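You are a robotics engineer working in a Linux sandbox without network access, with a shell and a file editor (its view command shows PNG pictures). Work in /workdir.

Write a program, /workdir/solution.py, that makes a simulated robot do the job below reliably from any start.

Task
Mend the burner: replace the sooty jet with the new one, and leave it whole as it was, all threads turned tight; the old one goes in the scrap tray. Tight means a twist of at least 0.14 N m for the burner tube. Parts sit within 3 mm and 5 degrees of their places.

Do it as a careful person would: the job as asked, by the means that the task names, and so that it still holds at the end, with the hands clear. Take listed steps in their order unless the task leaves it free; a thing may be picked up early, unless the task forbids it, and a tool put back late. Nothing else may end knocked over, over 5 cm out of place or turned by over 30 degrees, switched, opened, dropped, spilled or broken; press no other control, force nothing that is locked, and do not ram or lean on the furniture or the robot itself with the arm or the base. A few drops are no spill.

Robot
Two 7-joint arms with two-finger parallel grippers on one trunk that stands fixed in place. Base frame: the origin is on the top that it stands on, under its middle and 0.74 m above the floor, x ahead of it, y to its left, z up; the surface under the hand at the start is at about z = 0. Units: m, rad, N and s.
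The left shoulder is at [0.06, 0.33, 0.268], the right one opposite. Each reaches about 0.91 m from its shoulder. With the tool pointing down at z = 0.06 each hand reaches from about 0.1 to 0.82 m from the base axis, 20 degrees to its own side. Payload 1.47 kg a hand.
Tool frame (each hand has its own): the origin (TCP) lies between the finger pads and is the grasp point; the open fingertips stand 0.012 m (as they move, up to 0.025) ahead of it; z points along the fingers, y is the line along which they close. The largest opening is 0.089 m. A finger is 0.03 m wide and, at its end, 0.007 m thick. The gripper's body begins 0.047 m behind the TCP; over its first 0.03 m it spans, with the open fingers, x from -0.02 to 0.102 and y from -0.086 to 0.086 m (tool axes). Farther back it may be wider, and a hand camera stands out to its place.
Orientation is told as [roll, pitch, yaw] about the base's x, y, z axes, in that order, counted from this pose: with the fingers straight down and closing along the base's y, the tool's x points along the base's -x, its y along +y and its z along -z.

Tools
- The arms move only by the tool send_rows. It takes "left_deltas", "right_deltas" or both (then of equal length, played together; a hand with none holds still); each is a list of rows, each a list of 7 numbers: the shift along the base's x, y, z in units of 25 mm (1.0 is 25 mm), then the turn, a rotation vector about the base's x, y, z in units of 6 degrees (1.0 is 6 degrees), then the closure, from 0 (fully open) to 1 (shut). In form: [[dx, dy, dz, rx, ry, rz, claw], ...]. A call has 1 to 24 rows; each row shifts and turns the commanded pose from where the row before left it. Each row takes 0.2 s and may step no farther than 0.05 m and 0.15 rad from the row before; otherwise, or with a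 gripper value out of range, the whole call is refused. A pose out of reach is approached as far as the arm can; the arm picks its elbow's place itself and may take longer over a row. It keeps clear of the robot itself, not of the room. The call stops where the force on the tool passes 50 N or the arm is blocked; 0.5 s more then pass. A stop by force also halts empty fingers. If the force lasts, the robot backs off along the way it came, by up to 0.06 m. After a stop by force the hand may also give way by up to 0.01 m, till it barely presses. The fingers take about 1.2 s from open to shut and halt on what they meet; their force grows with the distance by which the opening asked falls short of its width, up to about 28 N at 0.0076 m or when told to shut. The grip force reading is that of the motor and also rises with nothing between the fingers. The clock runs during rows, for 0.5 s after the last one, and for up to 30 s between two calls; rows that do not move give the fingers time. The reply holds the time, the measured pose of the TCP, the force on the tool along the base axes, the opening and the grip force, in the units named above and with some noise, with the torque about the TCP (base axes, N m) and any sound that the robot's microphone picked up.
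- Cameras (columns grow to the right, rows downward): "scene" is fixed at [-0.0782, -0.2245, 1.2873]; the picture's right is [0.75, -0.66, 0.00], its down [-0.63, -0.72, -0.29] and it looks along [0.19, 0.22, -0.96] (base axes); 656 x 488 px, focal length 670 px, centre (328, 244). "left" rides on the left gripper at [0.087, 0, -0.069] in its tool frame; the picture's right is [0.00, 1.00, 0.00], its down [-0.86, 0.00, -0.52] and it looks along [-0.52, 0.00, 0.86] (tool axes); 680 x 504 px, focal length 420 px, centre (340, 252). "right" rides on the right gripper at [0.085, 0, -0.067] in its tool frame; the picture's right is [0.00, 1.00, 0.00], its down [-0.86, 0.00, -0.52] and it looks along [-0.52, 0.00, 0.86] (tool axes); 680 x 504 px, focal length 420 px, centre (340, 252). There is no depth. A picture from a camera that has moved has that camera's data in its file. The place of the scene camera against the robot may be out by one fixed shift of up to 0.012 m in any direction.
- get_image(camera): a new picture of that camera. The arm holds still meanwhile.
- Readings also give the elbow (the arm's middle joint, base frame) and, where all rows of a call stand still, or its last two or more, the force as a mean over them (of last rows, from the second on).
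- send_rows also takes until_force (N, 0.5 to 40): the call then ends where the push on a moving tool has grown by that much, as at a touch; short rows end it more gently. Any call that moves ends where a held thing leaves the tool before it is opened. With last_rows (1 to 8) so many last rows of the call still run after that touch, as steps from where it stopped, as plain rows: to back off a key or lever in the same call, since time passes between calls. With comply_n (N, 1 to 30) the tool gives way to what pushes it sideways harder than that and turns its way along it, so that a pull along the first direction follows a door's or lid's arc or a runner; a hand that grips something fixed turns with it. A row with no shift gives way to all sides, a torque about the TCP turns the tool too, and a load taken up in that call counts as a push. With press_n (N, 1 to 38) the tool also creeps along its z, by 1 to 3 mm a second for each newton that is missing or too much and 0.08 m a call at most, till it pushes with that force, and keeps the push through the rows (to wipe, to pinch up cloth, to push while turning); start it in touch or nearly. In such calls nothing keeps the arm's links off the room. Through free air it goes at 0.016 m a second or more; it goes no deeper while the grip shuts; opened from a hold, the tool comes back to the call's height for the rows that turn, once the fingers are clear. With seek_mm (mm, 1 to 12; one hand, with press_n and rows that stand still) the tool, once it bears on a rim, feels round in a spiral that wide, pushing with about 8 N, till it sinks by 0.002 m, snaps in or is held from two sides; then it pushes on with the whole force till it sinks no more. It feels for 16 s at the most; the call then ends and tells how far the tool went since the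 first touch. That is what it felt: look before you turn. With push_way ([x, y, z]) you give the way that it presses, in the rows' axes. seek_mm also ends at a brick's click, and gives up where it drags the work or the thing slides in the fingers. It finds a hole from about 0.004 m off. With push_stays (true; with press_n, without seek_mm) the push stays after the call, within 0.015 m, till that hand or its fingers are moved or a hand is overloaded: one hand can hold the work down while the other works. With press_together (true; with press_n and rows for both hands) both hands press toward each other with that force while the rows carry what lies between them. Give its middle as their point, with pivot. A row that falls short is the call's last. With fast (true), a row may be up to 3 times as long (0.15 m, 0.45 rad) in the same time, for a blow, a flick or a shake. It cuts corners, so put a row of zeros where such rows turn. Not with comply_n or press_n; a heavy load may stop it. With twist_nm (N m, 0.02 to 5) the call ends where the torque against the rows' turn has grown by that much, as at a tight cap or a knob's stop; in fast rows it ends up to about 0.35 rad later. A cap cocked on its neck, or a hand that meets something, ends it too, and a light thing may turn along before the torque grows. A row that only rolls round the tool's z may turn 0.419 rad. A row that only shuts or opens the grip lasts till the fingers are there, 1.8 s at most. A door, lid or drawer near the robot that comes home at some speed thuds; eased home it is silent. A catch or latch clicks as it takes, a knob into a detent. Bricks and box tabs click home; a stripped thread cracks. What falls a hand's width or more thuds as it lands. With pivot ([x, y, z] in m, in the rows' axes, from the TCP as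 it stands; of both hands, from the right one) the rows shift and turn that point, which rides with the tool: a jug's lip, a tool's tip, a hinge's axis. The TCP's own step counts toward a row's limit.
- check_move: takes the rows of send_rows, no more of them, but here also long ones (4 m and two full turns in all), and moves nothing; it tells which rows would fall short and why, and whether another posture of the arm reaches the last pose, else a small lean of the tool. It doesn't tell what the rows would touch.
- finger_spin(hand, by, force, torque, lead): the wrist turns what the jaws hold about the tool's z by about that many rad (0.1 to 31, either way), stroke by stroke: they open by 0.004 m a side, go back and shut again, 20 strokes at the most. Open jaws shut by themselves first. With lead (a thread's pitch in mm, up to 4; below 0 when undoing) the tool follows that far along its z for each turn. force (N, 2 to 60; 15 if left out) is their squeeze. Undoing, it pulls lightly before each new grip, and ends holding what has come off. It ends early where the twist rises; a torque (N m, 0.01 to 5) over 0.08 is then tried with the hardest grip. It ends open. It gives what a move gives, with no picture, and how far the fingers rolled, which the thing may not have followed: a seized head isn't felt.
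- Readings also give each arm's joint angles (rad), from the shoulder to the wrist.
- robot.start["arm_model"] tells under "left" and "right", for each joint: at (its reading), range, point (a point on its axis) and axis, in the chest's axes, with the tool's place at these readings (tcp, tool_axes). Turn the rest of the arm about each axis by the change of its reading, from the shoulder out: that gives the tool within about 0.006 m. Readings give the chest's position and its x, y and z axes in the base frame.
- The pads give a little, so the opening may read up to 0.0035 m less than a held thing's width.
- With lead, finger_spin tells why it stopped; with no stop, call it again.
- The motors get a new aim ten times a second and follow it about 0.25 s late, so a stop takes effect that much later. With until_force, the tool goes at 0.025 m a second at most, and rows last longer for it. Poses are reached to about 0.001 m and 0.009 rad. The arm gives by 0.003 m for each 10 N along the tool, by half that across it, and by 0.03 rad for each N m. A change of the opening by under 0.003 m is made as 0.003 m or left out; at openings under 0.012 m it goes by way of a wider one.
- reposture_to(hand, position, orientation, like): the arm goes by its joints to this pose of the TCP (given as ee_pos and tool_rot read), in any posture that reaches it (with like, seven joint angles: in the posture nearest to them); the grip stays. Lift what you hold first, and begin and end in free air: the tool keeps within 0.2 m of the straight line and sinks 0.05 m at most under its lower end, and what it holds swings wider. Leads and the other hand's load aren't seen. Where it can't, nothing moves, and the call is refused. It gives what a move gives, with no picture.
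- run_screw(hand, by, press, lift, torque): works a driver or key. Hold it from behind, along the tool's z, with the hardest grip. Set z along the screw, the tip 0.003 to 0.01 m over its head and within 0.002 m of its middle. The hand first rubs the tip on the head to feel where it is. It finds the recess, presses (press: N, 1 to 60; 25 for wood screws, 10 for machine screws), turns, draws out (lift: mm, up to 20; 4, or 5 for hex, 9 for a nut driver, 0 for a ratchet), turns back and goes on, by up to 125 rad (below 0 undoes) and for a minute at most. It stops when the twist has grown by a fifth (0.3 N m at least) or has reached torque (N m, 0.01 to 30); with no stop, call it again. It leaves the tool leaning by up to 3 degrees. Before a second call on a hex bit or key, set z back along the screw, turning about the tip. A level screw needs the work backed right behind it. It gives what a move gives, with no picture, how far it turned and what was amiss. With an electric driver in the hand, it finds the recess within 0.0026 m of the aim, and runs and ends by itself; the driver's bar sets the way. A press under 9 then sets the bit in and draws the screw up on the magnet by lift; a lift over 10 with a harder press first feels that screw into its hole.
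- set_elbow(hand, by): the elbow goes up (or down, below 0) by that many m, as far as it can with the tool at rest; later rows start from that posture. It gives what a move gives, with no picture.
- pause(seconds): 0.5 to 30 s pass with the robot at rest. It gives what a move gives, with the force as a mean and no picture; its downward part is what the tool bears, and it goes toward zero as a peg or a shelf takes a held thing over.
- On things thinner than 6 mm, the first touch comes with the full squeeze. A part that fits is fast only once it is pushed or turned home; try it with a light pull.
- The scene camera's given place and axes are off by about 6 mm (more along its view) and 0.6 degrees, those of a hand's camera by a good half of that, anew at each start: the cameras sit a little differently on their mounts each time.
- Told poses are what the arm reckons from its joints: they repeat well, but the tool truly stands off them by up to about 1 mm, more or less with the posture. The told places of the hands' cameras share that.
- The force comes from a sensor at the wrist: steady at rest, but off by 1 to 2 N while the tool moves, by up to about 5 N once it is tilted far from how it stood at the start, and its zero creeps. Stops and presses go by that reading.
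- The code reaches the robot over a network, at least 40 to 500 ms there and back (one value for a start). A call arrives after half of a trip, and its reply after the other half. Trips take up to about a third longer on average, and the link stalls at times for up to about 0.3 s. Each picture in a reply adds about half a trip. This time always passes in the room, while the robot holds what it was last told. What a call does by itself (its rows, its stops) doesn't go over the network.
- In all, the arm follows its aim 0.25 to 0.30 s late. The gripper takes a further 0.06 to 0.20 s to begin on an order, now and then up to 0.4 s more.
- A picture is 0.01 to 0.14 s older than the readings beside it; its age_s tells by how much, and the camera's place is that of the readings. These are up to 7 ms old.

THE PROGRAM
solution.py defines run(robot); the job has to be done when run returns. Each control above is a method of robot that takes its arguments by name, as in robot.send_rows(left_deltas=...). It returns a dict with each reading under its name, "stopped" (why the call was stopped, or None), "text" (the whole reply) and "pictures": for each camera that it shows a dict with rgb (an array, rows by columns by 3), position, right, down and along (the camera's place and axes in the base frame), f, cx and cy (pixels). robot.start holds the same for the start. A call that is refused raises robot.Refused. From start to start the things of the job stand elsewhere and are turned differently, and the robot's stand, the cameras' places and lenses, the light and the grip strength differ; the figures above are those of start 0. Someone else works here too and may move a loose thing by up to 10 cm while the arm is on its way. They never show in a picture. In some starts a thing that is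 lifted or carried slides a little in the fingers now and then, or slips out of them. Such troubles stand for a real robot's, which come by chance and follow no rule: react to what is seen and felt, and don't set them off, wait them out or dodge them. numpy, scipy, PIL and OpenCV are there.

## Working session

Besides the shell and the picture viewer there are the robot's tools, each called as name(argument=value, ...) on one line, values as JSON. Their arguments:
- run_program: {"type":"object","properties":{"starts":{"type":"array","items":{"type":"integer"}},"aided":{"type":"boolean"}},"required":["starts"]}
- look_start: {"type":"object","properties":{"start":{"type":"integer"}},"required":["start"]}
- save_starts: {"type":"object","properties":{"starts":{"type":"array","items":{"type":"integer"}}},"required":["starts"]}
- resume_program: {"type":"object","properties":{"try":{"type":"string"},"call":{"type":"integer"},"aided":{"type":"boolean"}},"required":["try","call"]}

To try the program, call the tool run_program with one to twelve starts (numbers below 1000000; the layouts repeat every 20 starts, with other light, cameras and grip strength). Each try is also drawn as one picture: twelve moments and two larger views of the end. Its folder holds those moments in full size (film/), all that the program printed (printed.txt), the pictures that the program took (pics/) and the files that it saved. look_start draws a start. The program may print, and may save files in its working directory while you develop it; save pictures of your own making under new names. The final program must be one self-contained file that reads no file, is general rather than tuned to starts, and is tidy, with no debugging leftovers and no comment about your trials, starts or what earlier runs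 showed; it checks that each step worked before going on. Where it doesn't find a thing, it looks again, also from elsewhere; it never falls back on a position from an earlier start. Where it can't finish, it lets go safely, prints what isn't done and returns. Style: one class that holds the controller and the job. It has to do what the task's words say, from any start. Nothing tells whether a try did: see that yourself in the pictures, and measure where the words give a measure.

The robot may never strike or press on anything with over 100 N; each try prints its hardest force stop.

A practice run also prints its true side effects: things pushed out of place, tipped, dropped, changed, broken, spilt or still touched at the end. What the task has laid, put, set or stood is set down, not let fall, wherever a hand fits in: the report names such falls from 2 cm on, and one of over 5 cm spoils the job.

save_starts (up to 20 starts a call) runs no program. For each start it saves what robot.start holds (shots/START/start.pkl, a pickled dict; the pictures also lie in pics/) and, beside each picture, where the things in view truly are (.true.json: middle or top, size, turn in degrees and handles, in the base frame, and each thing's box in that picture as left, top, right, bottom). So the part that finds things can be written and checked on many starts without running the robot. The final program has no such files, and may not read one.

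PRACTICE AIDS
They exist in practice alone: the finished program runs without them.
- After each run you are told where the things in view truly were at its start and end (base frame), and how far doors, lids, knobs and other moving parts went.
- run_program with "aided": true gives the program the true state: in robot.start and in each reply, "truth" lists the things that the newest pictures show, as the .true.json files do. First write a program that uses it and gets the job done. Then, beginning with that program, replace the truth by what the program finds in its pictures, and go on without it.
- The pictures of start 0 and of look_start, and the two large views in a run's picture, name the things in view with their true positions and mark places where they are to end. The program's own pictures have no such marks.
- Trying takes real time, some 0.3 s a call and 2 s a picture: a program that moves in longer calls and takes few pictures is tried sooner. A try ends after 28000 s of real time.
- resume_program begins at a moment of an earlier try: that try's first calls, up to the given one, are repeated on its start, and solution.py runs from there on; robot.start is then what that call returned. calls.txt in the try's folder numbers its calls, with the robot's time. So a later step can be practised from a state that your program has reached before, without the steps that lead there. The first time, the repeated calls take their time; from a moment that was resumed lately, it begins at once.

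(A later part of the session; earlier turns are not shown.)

View /workdir/dev/sheet0.png

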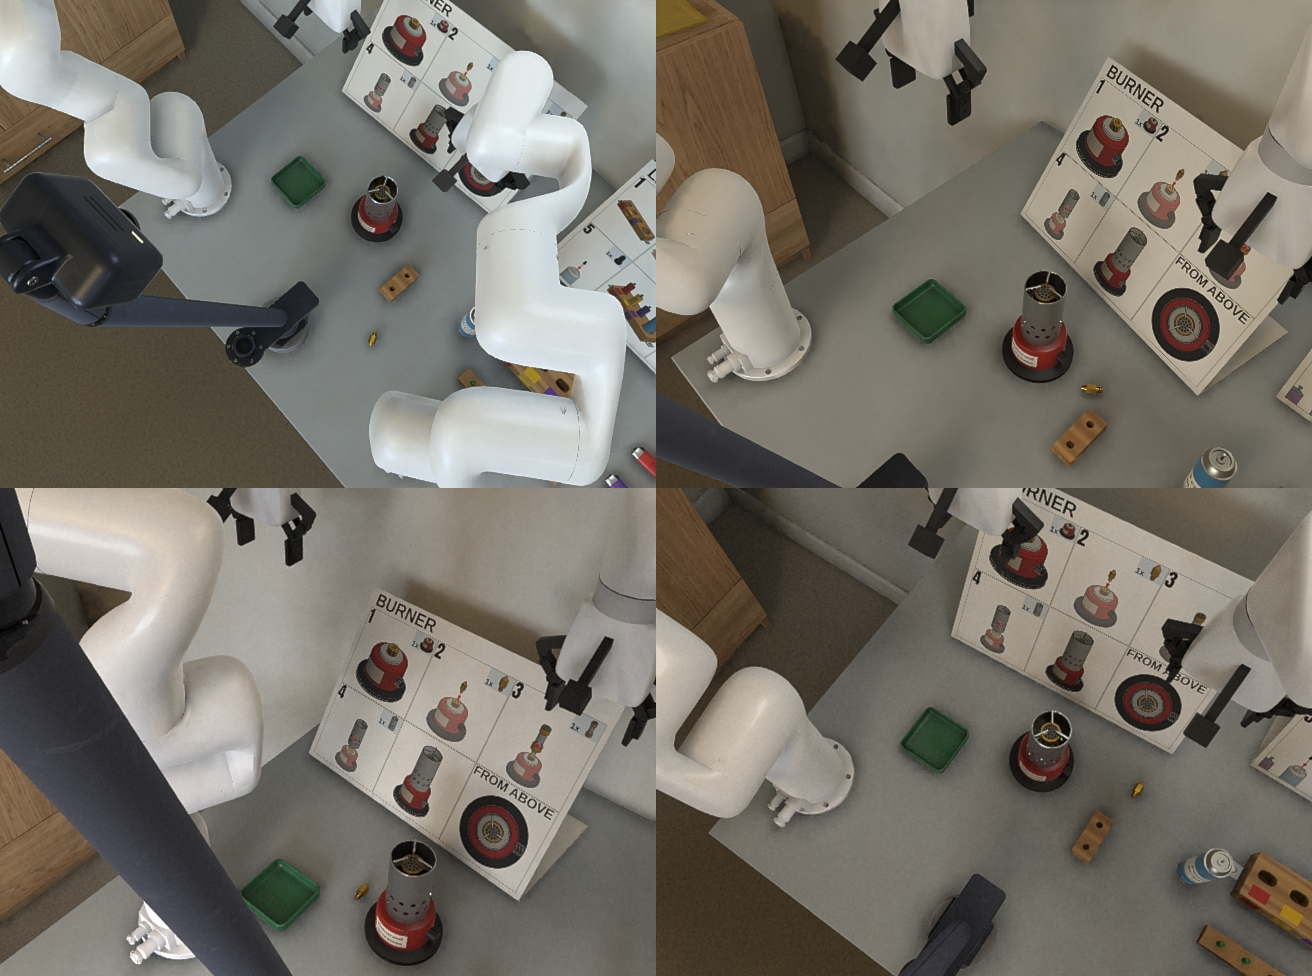

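View /workdir/dev/sheet1.png

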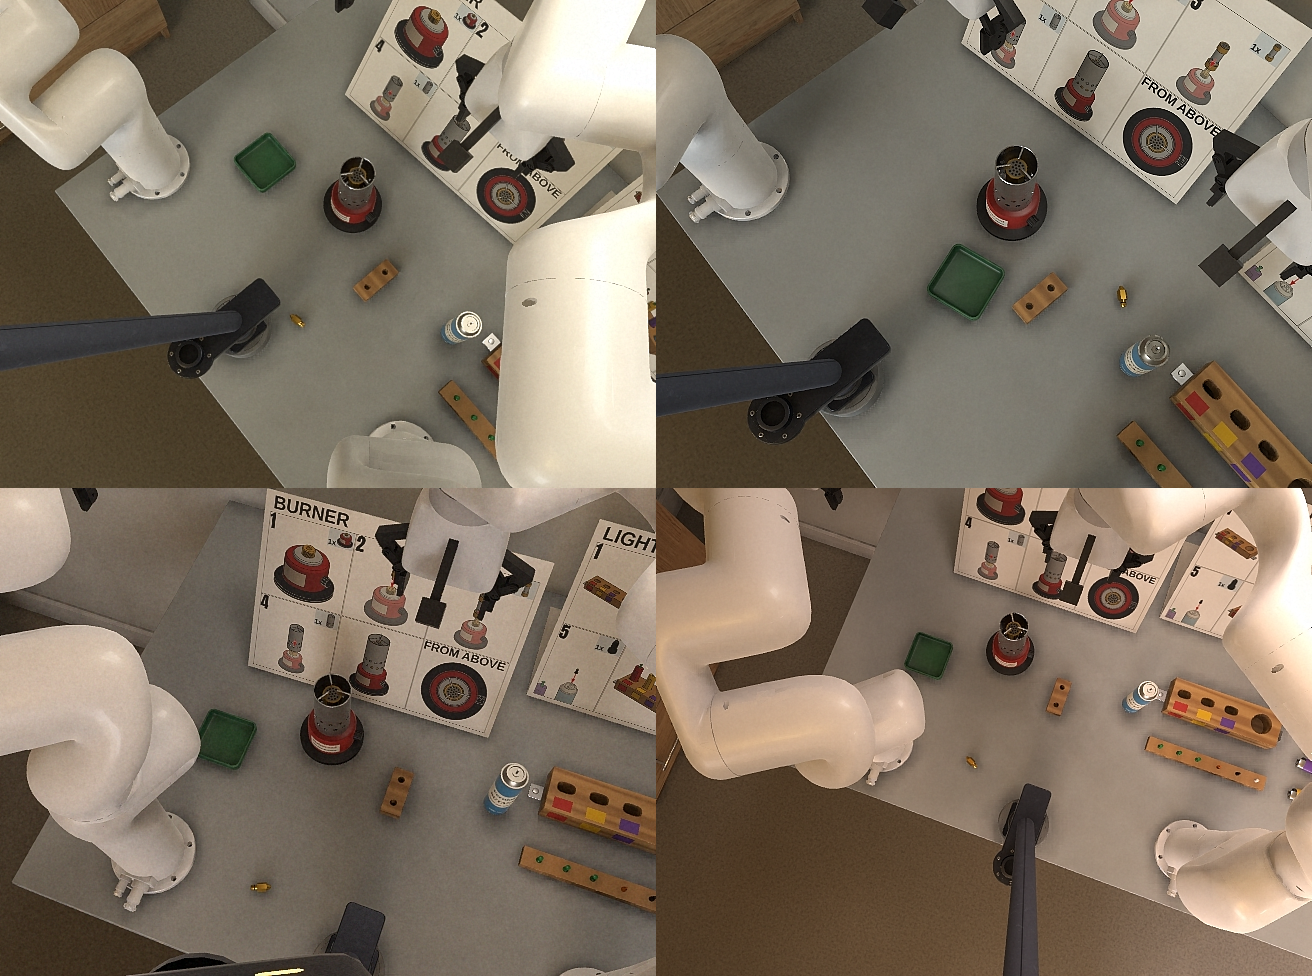

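View /workdir/dev/sheet2.png

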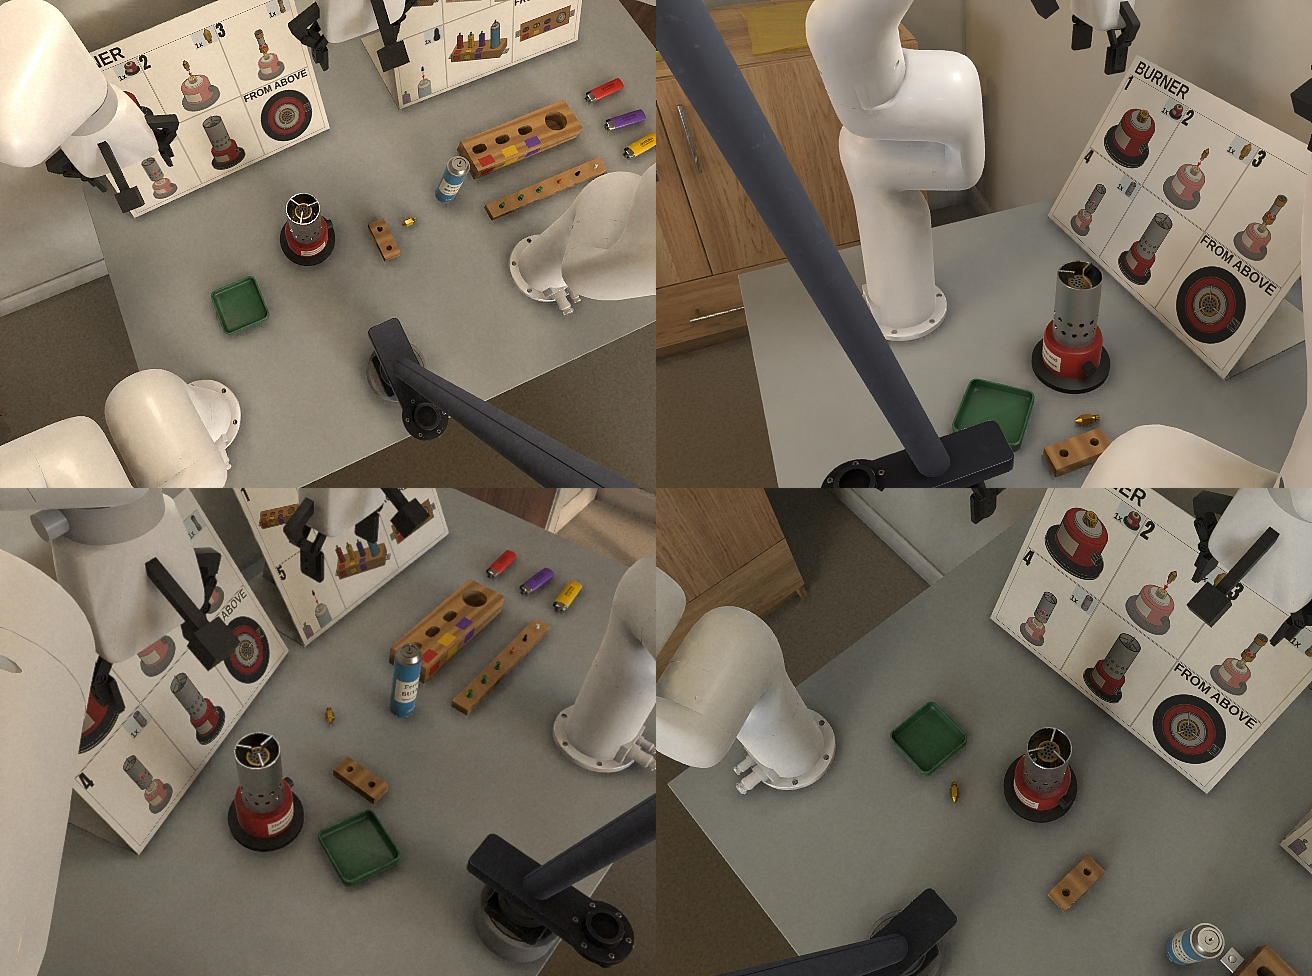

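View /workdir/dev/sheet3.png

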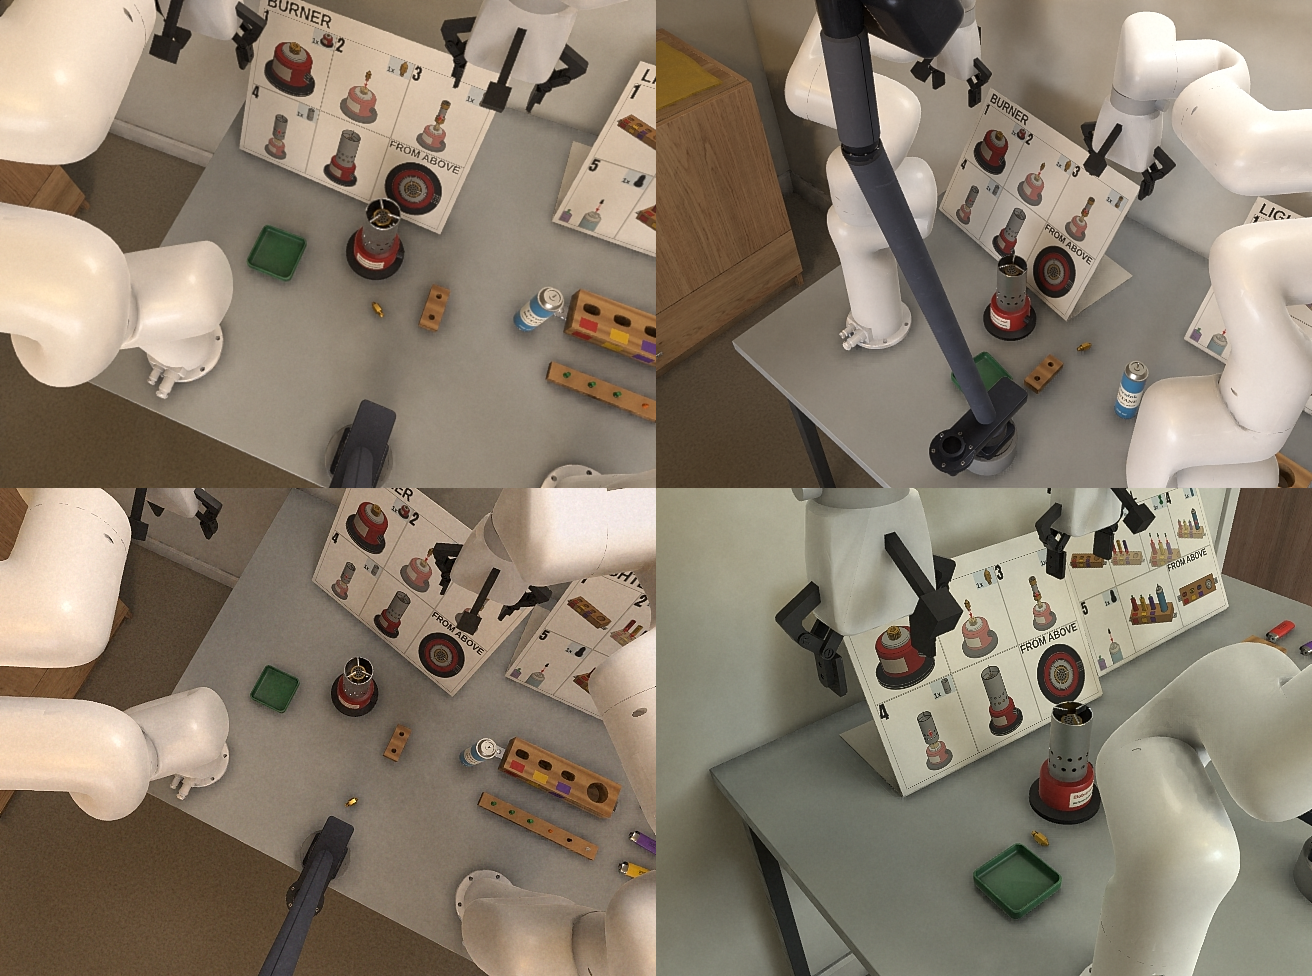

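View /workdir/dev/sheet4.png

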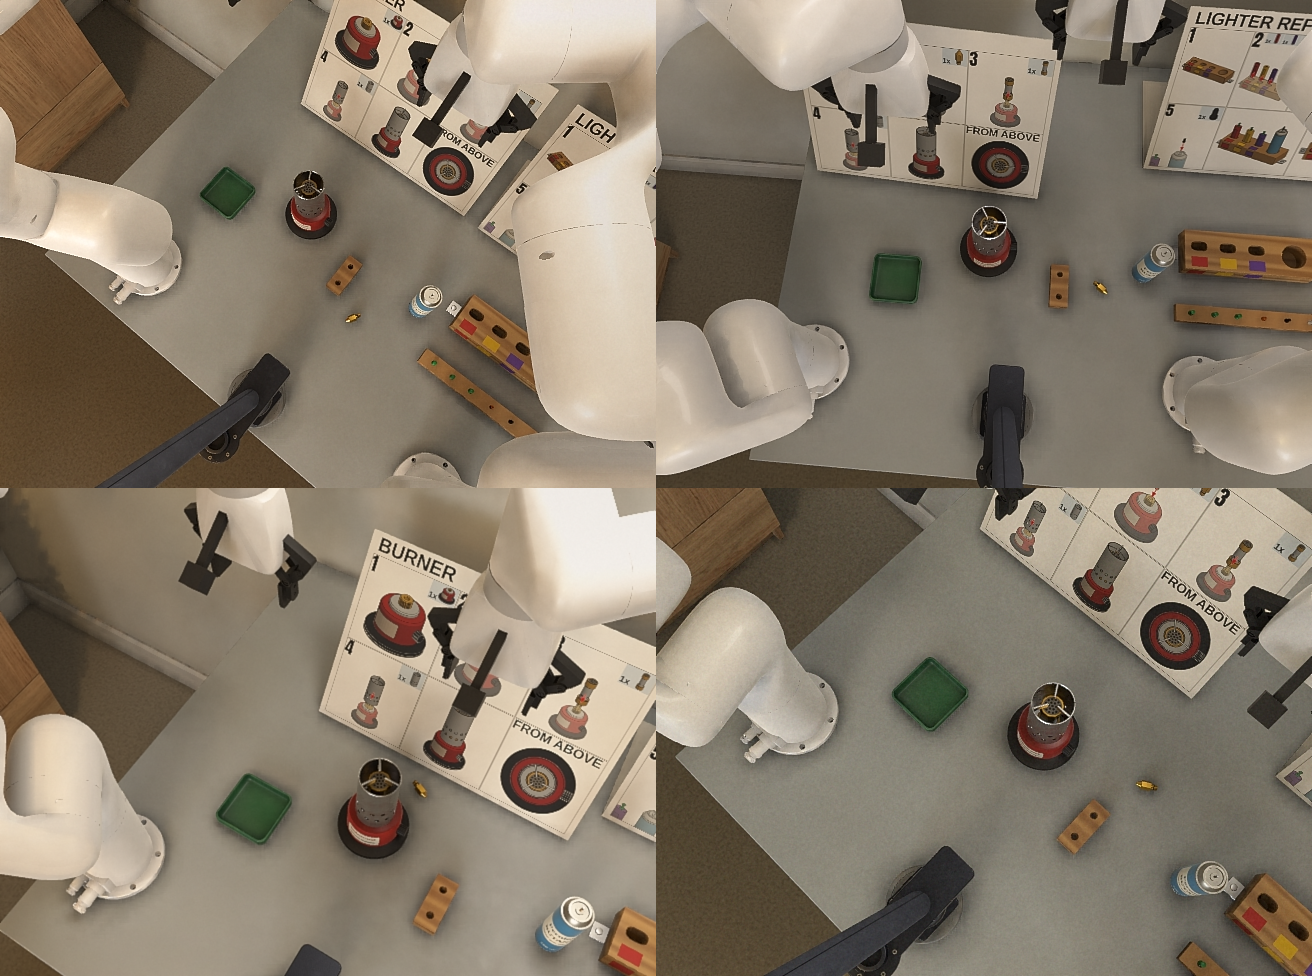

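```bash
cd /workdir; cat > dev/s2.py <<'E'
import json,pickle,numpy as np,cv2
ims=[]
for s in [7,6,12,17]:
    d=pickle.load(open(f'shots/{s}/start.pkl','rb'))
    for c in ['right' if s!=17 else 'left']:
        ims.append(cv2.rotate(d['pictures'][c]['rgb'][...,::-1],cv2.ROTATE_180))
cv2.imwrite('dev/leaf.png',np.vstack([np.hstack(ims[:2]),np.hstack(ims[2:])]))
E
python3 dev/s2.py
```

```text
(no output)
```

View /workdir/dev/leaf.png

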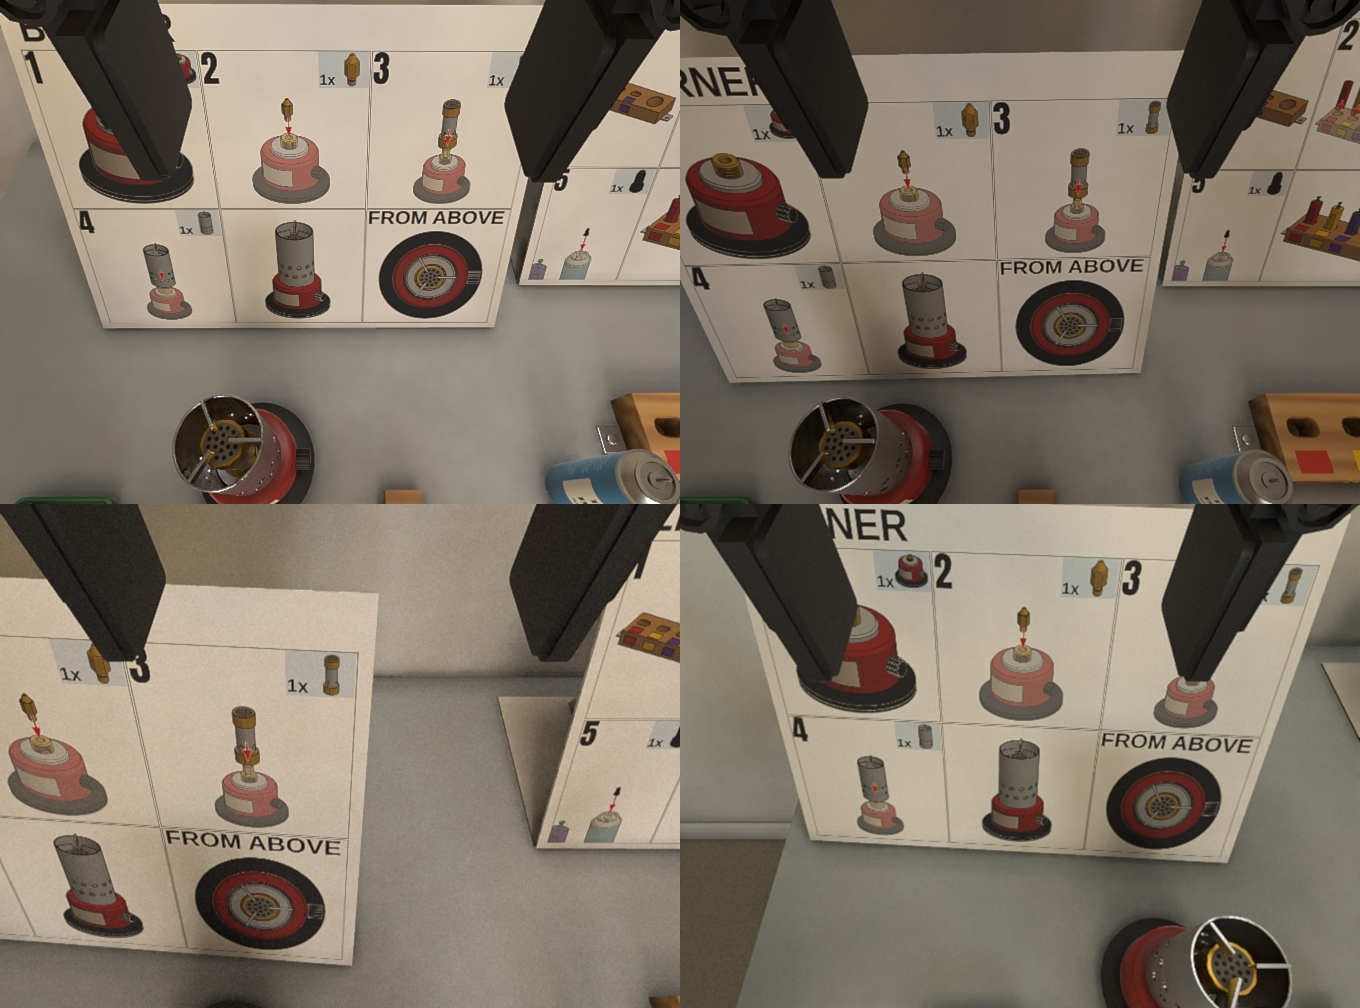

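```bash
cd /workdir; cat > dev/lib.py <<'E'
import numpy as np, cv2, json
from scipy.spatial.transform import Rotation as Rot
DOWN = np.diag([-1.0, 1.0, -1.0])
def ori(yaw=0., pitch=0., roll=0.):
    return Rot.from_euler('xyz', [roll, pitch, yaw], degrees=True).as_matrix() @ DOWN
class X:
    def __init__(s, robot):
        s.r = robot; s.last = robot.start
        s.claw = {h: (0.0 if robot.start[h+'_opening']>0.085 else 1.0) for h in ('left','right')}
        s.verbose = True
    def pos(s,h): return np.array(s.last[h+'_ee_pos'])
    def rot(s,h): return Rot.from_euler('xyz', s.last[h+'_tool_rot']).as_matrix() @ DOWN
    def show(s,tag,h):
        l=s.last
        print(f"[{tag}] t={l['time_s']} {h} p={l[h+'_ee_pos']} r={np.degrees(l[h+'_tool_rot']).round(1)} F={l[h+'_wrist_force']} T={l[h+'_ft_torque']} op={l[h+'_opening']} gf={l[h+'_grip_force']} stop={l['stopped']}")
        extra=[x for x in l['text'].split('\n') if not x.startswith(('left_','right_','time_s','chest'))]
        if extra: print('     ',' | '.join(extra))
    def call(s,name,h,**k):
        s.last=getattr(s.r,name)(**k); s.show(name,h); return s.last
    def rows(s,h,rows,**k):
        for i in range(0,len(rows),24):
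            s.last=s.r.send_rows(**{h+'_deltas':[list(map(float,r)) for r in rows[i:i+24]]},**k)
            s.show('rows',h)
            if s.last['stopped']: break
        return s.last
    def plan(s,h,p=None,R=None,step=0.03,astep=0.12,n=None):
        p0,R0=s.pos(h),s.rot(h)
        d=np.zeros(3) if p is None else np.array(p)-p0
        w=np.zeros(3) if R is None else Rot.from_matrix(R@R0.T).as_rotvec()
        n=n or int(max(1,np.ceil(np.linalg.norm(d)/step),np.ceil(np.linalg.norm(w)/astep)))
        return [[*(d/n/0.025),*(np.degrees(w)/n/6),s.claw[h]]]*n
    def move(s,h,p=None,R=None,step=0.03,astep=0.12,n=None,**k):
        return s.rows(h,s.plan(h,p,R,step,astep,n),**k)
    def by(s,h,d,**k): return s.move(h,s.pos(h)+np.array(d),**k)
    def grip(s,h,opening):
        s.claw[h]=float(np.clip(1-opening/0.0888,0,1))
        return s.rows(h,[[0,0,0,0,0,0,s.claw[h]]])
    def pic(s,c):
        s.last=s.r.get_image(camera=c); return s.last['pictures'][c]
    def truth(s,name=None):
        t=s.last.get('truth')
        if name is None: return t
        if isinstance(t,dict): t=t['things']
        for x in t:
            if x['name']==name and 'centre' in x: return x
E
cat > dev/mk.sh <<'E'
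#!/bin/bash
cat /workdir/dev/lib.py $1 > /workdir/solution.py
E
chmod +x dev/mk.sh
cat > dev/e1.py <<'E'
def run(robot):
    x=X(robot)
    print(robot.start.keys()); print(robot.start['truth'])
    h='right'
    x.move(h,[0.33,0.045,0.28],ori())
    print(x.last.keys(), x.last['pictures'].keys()); print(x.last['text']); print(x.last.get('truth'))
    x.pic(h)
    x.move(h,[0.285,0.045,0.21],ori())
    x.pic(h)
    x.move(h,[0.24,-0.08,0.21],ori())
    x.move(h,[0.24,-0.08,0.08],ori())
    x.pic(h)
    x.move(h,[0.24,-0.08,0.12],ori(yaw=45))
    print(robot.check_move(right_deltas=x.plan(h,[0.113,-0.131,0.08],ori(yaw=90)))['text'])
    x.move(h,[0.113,-0.131,0.08],ori(yaw=90))
    x.pic(h)
    print(x.last['text'])
    x.move(h,[0.113,-0.131,0.04],ori(yaw=90))
    x.pic(h)
    for o in (0.06,0.04,0.02,0.012,0.0):
        x.grip(h,o); x.pic(h)
E
dev/mk.sh dev/e1.py
```

```text
(no output)
```

run_program(starts=[0], aided=true)

```text
start 0: the program crashed; ended at 2 s after 2 calls; force stops 0; side effects: none; picture: runs/003_start0/film.png
truly, at the start (base frame, m): wind shield middle [0.285, 0.045, 0.109], turned -90.0 degrees; new jet middle [0.113, -0.131, 0.006], turned -45.0 degrees; burner tube middle [0.285, 0.045, 0.104], turned -90.0 degrees; scrap tray top [0.215, 0.205, 0.004], turned -90.0 degrees; bench burner middle [0.285, 0.045, 0.038], turned -90.0 degrees; burner leaflet middle [0.538, 0.105, 0.133], turned -84.0 degrees; small gas can middle [0.265, -0.235, 0.07], turned -90.0 degrees; scrap tray middle [0.215, 0.205, 0.009], turned -90.0 degrees
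truly, at the end (base frame, m): wind shield middle [0.285, 0.045, 0.109], turned -90.0 degrees; new jet middle [0.113, -0.131, 0.006], turned -45.0 degrees; burner tube middle [0.285, 0.045, 0.104], turned -90.0 degrees; scrap tray top [0.215, 0.205, 0.004], turned -90.0 degrees; bench burner middle [0.285, 0.045, 0.038], turned -90.0 degrees; burner leaflet middle [0.538, 0.105, 0.133], turned -84.0 degrees; scrap tray middle [0.215, 0.205, 0.009], turned -90.0 degrees; small gas can middle [0.265, -0.235, 0.07], turned -90.0 degrees
eft_ft_torque: [-0.01, 0.01, 0.0]
left_opening: 0.0888
left_grip_force: 0.1
left_joint angles: [0.656, -0.627, -0.368, 2.304, -0.215, 1.435, -2.756]
left_elbow: [-0.0331, 0.426, 0.534]
right_ee_pos: [0.3301, 0.0454, 0.2801]
right_tool_rot: [0.0, 0.0, 0.0]
right_wrist_force: [0.0, 0.0, 0.0]
right_ft_torque: [0.0, -0.01, 0.0]
right_opening: 0.0888
right_grip_force: 0.1
right_joint angles: [0.723, -0.054, 0.218, 1.95, 0.012, 1.244, -2.206]
right_elbow: [0.079, -0.298, 0.563]
right joints allow a turn about the tool's z of: [5.236, -0.873]
chest position: [-0.0001, -0.0001, 0.268]
chest axes: [[1.0, 0.0, 0.0], [0.0, 1.0, 0.0], [0.0, 0.0, 1.0]]
[{'name': 'wind shield', 'centre': [0.285, 0.045, 0.109], 'size': [0.055, 0.055, 0.102], 'yaw': -90.0, 'tilt': 0, 'foot_top_z': [0.058, 0.16]}, {'name': 'new jet', 'centre': [0.113, -0.131, 0.006], 'size': [0.012, 0.014, 0.03], 'yaw': -45.0, 'tilt': 90, 'foot_top_z': [0.0, 0.012]}, {'name': 'burner tube', 'centre': [0.285, 0.045, 0.104], 'size': [0.032, 0.032, 0.08], 'yaw': -90.0, 'tilt': 0, 'foot_top_z': [0.064, 0.144]}, {'name': 'scrap tray', 'top': [0.215, 0.205, 0.004], 'size': [0.078, 0.078], 'yaw': -90.0}, {'name': 'bench burner', 'centre': [0.285, 0.045, 0.038], 'size': [0.104, 0.104, 0.076], 'yaw':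 -90.0, 'tilt': 0, 'foot_top_z': [0.0, 0.076]}, {'name': 'burner leaflet', 'centre': [0.538, 0.105, 0.133], 'size': [0.42, 0.193, 0.265], 'yaw': -84.0, 'tilt': 0, 'foot_top_z': [0.0, 0.265]}, {'name': 'scrap tray', 'centre': [0.215, 0.205, 0.009], 'size': [0.085, 0.085, 0.018], 'yaw': -90.0, 'tilt': 0, 'foot_top_z': [0.0, 0.018]}, {'name': 'small gas can', 'centre': [0.265, -0.235, 0.07], 'size': [0.039, 0.039, 0.14], 'yaw': -90.0, 'tilt': 0, 'foot_top_z': [0.0, 0.14]}]
Traceback (most recent call last):
  File "solution.py", line 53, in run
    x.move(h,[0.285,0.045,0.21],ori())
    ~~~~~~^^^^^^^^^^^^^^^^^^^^^^^^^^^^
  File "solution.py", line 33, in move
    return s.rows(h,s.plan(h,p,R,step,astep,n),**k)
                    ~~~~~~^^^^^^^^^^^^^^^^^^^^
  File "solution.py", line 27, in plan
    p0,R0=s.pos(h),s.rot(h)
          ~~~~~^^^
  File "solution.py", line 11, in pos
    def pos(s,h): return np.array(s.last[h+'_ee_pos'])
                                  ~~~~~~^^^^^^^^^^^^^
KeyError: 'right_ee_pos'
```

```bash
cd /workdir; ls -R runs/003_start0; cut -c1-400 runs/003_start0/printed.txt | head -40; cat runs/003_start0/calls.txt
```

```text
runs/003_start0:
calls.txt
film
film.png
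pics
printed.txt
solution.py

runs/003_start0/film:
00_0s.png
01_0s.png
02_0s.png
03_0s.png
04_0s.png
05_0s.png
06_2s.png
07_2s.png
08_2s.png
09_2s.png
10_2s.png
11_2s.png

runs/003_start0/pics:
000_left.json
000_left.png
000_right.json
000_right.png
000_scene.json
000_scene.png
002_right.json
002_right.png
dict_keys(['stopped', 'text', 'time_s', 'left_ee_pos', 'left_tool_rot', 'left_wrist_force', 'left_ft_torque', 'left_opening', 'left_grip_force', 'left_joint angles', 'left_elbow', 'right_ee_pos', 'right_tool_rot', 'right_wrist_force', 'right_ft_torque', 'right_opening', 'right_grip_force', 'right_joint angles', 'right_elbow', 'chest position', 'chest axes', 'truth', 'pictures', 'arm_model'])
[{'name': 'wind shield', 'centre': [0.285, 0.045, 0.109], 'size': [0.055, 0.055, 0.102], 'yaw': -90.0, 'tilt': 0, 'foot_top_z': [0.058, 0.16]}, {'name': 'new jet', 'centre': [0.113, -0.131, 0.006], 'size': [0.012, 0.014, 0.03], 'yaw': -45.0, 'tilt': 90, 'foot_top_z': [0.0, 0.012]}, {'name': 'burner tube', 'centre': [0.285, 0.045, 0.104], 'size': [0.032, 0.032, 0.08], 'yaw': -90.0, 'tilt': 0, 'foot
[rows] t=1.5 right p=[0.3301, 0.0454, 0.2801] r=[0. 0. 0.] F=[0.0, 0.0, 0.0] T=[0.0, -0.01, 0.0] op=0.0888 gf=0.1 stop=None
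      right joints allow a turn about the tool's z of: [5.236, -0.873]
dict_keys(['stopped', 'text', 'time_s', 'left_ee_pos', 'left_tool_rot', 'left_wrist_force', 'left_ft_torque', 'left_opening', 'left_grip_force', 'left_joint angles', 'left_elbow', 'right_ee_pos', 'right_tool_rot', 'right_wrist_force', 'right_ft_torque', 'right_opening', 'right_grip_force', 'right_joint angles', 'right_elbow', "right joints allow a turn about the tool's z of", 'chest position', 'ch
time_s: 1.5
left_ee_pos: [0.3676, 0.2813, 0.3155]
left_tool_rot: [0.0, 0.0, 0.002]
left_wrist_force: [0.0, 0.1, 0.0]
left_ft_torque: [-0.01, 0.01, 0.0]
left_opening: 0.0888
left_grip_force: 0.1
left_joint angles: [0.656, -0.627, -0.368, 2.304, -0.215, 1.435, -2.756]
left_elbow: [-0.0331, 0.426, 0.534]
right_ee_pos: [0.3301, 0.0454, 0.2801]
right_tool_rot: [0.0, 0.0, 0.0]
right_wrist_force: [0.0, 0.0, 0.0]
right_ft_torque: [0.0, -0.01, 0.0]
right_opening: 0.0888
right_grip_force: 0.1
right_joint angles: [0.723, -0.054, 0.218, 1.95, 0.012, 1.244, -2.206]
right_elbow: [0.079, -0.298, 0.563]
right joints allow a turn about the tool's z of: [5.236, -0.873]
chest position: [-0.0001, -0.0001, 0.268]
chest axes: [[1.0, 0.0, 0.0], [0.0, 1.0, 0.0], [0.0, 0.0, 1.0]]
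[{'name': 'wind shield', 'centre': [0.285, 0.045, 0.109], 'size': [0.055, 0.055, 0.102], 'yaw': -90.0, 'tilt': 0, 'foot_top_z': [0.058, 0.16]}, {'name': 'new jet', 'centre': [0.113, -0.131, 0.006], 'size': [0.012, 0.014, 0.03], 'yaw': -45.0, 'tilt': 90, 'foot_top_z': [0.0, 0.012]}, {'name': 'burner tube', 'centre': [0.285, 0.045, 0.104], 'size': [0.032, 0.032, 0.08], 'yaw': -90.0, 'tilt': 0, 'foot
Traceback (most recent call last):
  File "solution.py", line 53, in run
    x.move(h,[0.285,0.045,0.21],ori())
    ~~~~~~^^^^^^^^^^^^^^^^^^^^^^^^^^^^
  File "solution.py", line 33, in move
    return s.rows(h,s.plan(h,p,R,step,astep,n),**k)
                    ~~~~~~^^^^^^^^^^^^^^^^^^^^
  File "solution.py", line 27, in plan
    p0,R0=s.pos(h),s.rot(h)
          ~~~~~^^^
1 1.5 s send_rows
2 1.6 s get_image
```

```bash
cd /workdir; python3 - <<'E'
s=open('dev/lib.py').read()
s=s.replace("s.last=s.r.get_image(camera=c); return s.last['pictures'][c]","s.shot=s.r.get_image(camera=c); return s.shot['pictures'][c]")
s=s.replace("x.startswith(('left_','right_','time_s','chest'))","x.startswith(('left_','right_','time_s','chest','right joints','left joints'))")
s=s.replace("stop={l['stopped']}\")","stop={l['stopped']} q={l[h+'_joint angles']}\")")
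s=s.replace("""    def truth(s,name=None):""","""    def tell(s,*names):
        for n in names: print('    TRUE',s.truth(n))
    def truth(s,name=None):""")
open('dev/lib.py','w').write(s)
E
cat > dev/e1.py <<'E'
def run(robot):
    x=X(robot)
    h='right'
    x.move(h,[0.33,0.045,0.28],ori())
    x.pic(h); print(x.shot.keys(), x.shot['text'])
    x.move(h,[0.285,0.045,0.21],ori())
    x.pic(h)
    x.move(h,[0.24,-0.08,0.21],ori())
    x.move(h,[0.24,-0.08,0.08],ori())
    x.pic(h)
    x.move(h,[0.24,-0.08,0.14],ori(yaw=-45))
    print(robot.check_move(right_deltas=x.plan(h,[0.113,-0.131,0.08],ori(yaw=-135)))['text'])
    x.move(h,[0.15,-0.131,0.14],ori(yaw=-135))
    x.move(h,[0.113,-0.131,0.08],ori(yaw=-135))
    x.pic(h)
    x.move(h,[0.113,-0.131,0.04],ori(yaw=-135))
    x.pic(h)
    for o in (0.06,0.04,0.02,0.012,0.0):
        x.grip(h,o); x.pic(h)
E
dev/mk.sh dev/e1.py
```

```text
(no output)
```

run_program(starts=[0], aided=true)

```text
start 0: the program ran to its end; ended at 23 s after 24 calls; force stops 0; side effects: none; picture: runs/004_start0/film.png
truly, at the start (base frame, m): wind shield middle [0.285, 0.045, 0.109], turned -90.0 degrees; new jet middle [0.113, -0.131, 0.006], turned -45.0 degrees; burner tube middle [0.285, 0.045, 0.104], turned -90.0 degrees; scrap tray top [0.215, 0.205, 0.004], turned -90.0 degrees; bench burner middle [0.285, 0.045, 0.038], turned -90.0 degrees; burner leaflet middle [0.538, 0.105, 0.133], turned -84.0 degrees; small gas can middle [0.265, -0.235, 0.07], turned -90.0 degrees; scrap tray middle [0.215, 0.205, 0.009], turned -90.0 degrees
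truly, at the end (base frame, m): wind shield middle [0.285, 0.045, 0.109], turned -90.0 degrees; new jet middle [0.113, -0.131, 0.006], turned -45.0 degrees; burner tube middle [0.285, 0.045, 0.104], turned -90.0 degrees; scrap tray top [0.215, 0.205, 0.004], turned -90.0 degrees; small gas can middle [0.265, -0.235, 0.07], turned -90.0 degrees; bench burner middle [0.285, 0.045, 0.038], turned -90.0 degrees; burner leaflet middle [0.538, 0.105, 0.133], turned -84.0 degrees; scrap tray middle [0.215, 0.205, 0.009], turned -90.0 degrees
stop=None q=[0.723, -0.054, 0.218, 1.95, 0.012, 1.243, -2.206]
dict_keys(['stopped', 'text', 'taken', 'truth', 'pictures']) taken
[rows] t=2.9 right p=[0.2845, 0.0444, 0.2096] r=[0.1 0.  0. ] F=[-0.2, 0.0, 0.2] T=[0.0, -0.03, 0.0] op=0.0888 gf=0.0 stop=None q=[0.759, -0.094, 0.265, 2.196, 0.03, 1.033, -2.135]
[rows] t=4.7 right p=[0.2401, -0.0807, 0.21] r=[0.3 0.  0. ] F=[-0.3, 0.0, 0.1] T=[0.0, -0.04, -0.01] op=0.0888 gf=0.0 stop=None q=[0.759, -0.56, 0.166, 2.601, 0.103, 1.094, -2.288]
[rows] t=6.3 right p=[0.2407, -0.0798, 0.0804] r=[0.  0.1 0. ] F=[-0.4, -0.1, -0.2] T=[0.01, -0.06, 0.01] op=0.0888 gf=0.1 stop=None q=[0.759, -0.269, 0.202, 2.8, 0.094, 0.611, -2.267]
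[rows] t=8.5 right p=[0.2398, -0.0796, 0.1397] r=[ -0.2  -0.1 -44.8] F=[-0.2, 0.1, -0.3] T=[-0.02, -0.04, 0.0] op=0.0888 gf=0.0 stop=None q=[0.649, -0.449, 0.305, 2.723, 0.171, 0.86, -1.546]
every row is in reach
[rows] t=12.1 right p=[0.1503, -0.1316, 0.1397] r=[ 2.000e-01  1.000e-01 -1.349e+02] F=[-0.2, 0.2, -0.2] T=[-0.03, -0.03, 0.0] op=0.0888 gf=0.1 stop=None q=[0.576, -1.019, 0.606, 2.958, 0.552, 1.171, -0.096]
[rows] t=13.7 right p=[0.113, -0.1305, 0.0803] r=[-1.000e-01 -2.000e-01 -1.354e+02] F=[-0.1, 0.0, 0.0] T=[0.0, -0.01, 0.0] op=0.0888 gf=0.1 stop=None q=[0.922, -0.836, 0.557, 3.103, 0.543, 0.873, 0.168]
[rows] t=15.4 right p=[0.1125, -0.132, 0.04] r=[  -0.3   -0.2 -134.9] F=[-0.2, 0.3, 0.2] T=[-0.04, -0.03, 0.0] op=0.0888 gf=0.0 stop=None q=[1.091, -0.569, 0.375, 3.161, 0.4, 0.553, 0.279]
[rows] t=17.4 right p=[0.1125, -0.132, 0.04] r=[-3.000e-01 -1.000e-01 -1.349e+02] F=[-0.2, 0.1, 0.1] T=[-0.02, -0.03, 0.0] op=0.06 gf=0.2 stop=None q=[1.091, -0.571, 0.377, 3.161, 0.4, 0.552, 0.279]
[rows] t=18.8 right p=[0.1125, -0.132, 0.0399] r=[-3.000e-01 -1.000e-01 -1.349e+02] F=[-0.2, 0.1, 0.2] T=[-0.02, -0.03, 0.0] op=0.04 gf=0.1 stop=None q=[1.091, -0.569, 0.377, 3.161, 0.4, 0.552, 0.279]
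[rows] t=20.2 right p=[0.1125, -0.132, 0.0399] r=[-3.000e-01 -1.000e-01 -1.349e+02] F=[-0.3, 0.3, 0.3] T=[-0.04, -0.04, 0.0] op=0.0199 gf=0.0 stop=None q=[1.091, -0.569, 0.377, 3.161, 0.4, 0.552, 0.279]
[rows] t=21.4 right p=[0.1125, -0.132, 0.0398] r=[-3.000e-01 -1.000e-01 -1.349e+02] F=[-0.3, 0.2, 0.3] T=[-0.03, -0.04, 0.0] op=0.012 gf=0.1 stop=None q=[1.091, -0.569, 0.377, 3.161, 0.4, 0.552, 0.279]
[rows] t=22.6 right p=[0.1133, -0.1315, 0.0399] r=[-3.000e-01 -1.000e-01 -1.349e+02] F=[-0.2, 0.2, 0.1] T=[-0.02, -0.03, 0.0] op=0.0 gf=22.1 stop=None q=[1.087, -0.564, 0.375, 3.159, 0.398, 0.548, 0.278]
```

```bash
cd /workdir; ls runs/004_start0/pics; cat > dev/sheet.py <<'E'
import sys,cv2,numpy as np
# usage: sheet.py out cols scale files...
out,cols,sc=sys.argv[1],int(sys.argv[2]),float(sys.argv[3])
ims=[]
for f in sys.argv[4:]:
    i=cv2.imread(f); i=cv2.resize(i,(int(680*sc),int(504*sc)),interpolation=cv2.INTER_AREA if sc<1 else cv2.INTER_CUBIC)
    cv2.putText(i,'/'.join(f.split('/')[-3::2]),(4,14),0,0.45,(0,255,255),1); ims.append(i)
while len(ims)%cols: ims.append(ims[0]*0)
cv2.imwrite(out,np.vstack([np.hstack(ims[k:k+cols]) for k in range(0,len(ims),cols)]))
E
python3 dev/sheet.py dev/a.png 2 1 $(ls runs/004_start0/pics/*right.png | sed -n 2,7p)
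```

```text
000_left.json
000_left.png
000_right.json
000_right.png
000_scene.json
000_scene.png
002_right.json
002_right.png
004_right.json
004_right.png
008_right.json
008_right.png
014_right.json
014_right.png
016_right.json
016_right.png
019_right.json
019_right.png
021_right.json
021_right.png
023_right.json
023_right.png
025_right.json
025_right.png
028_right.json
028_right.png
```

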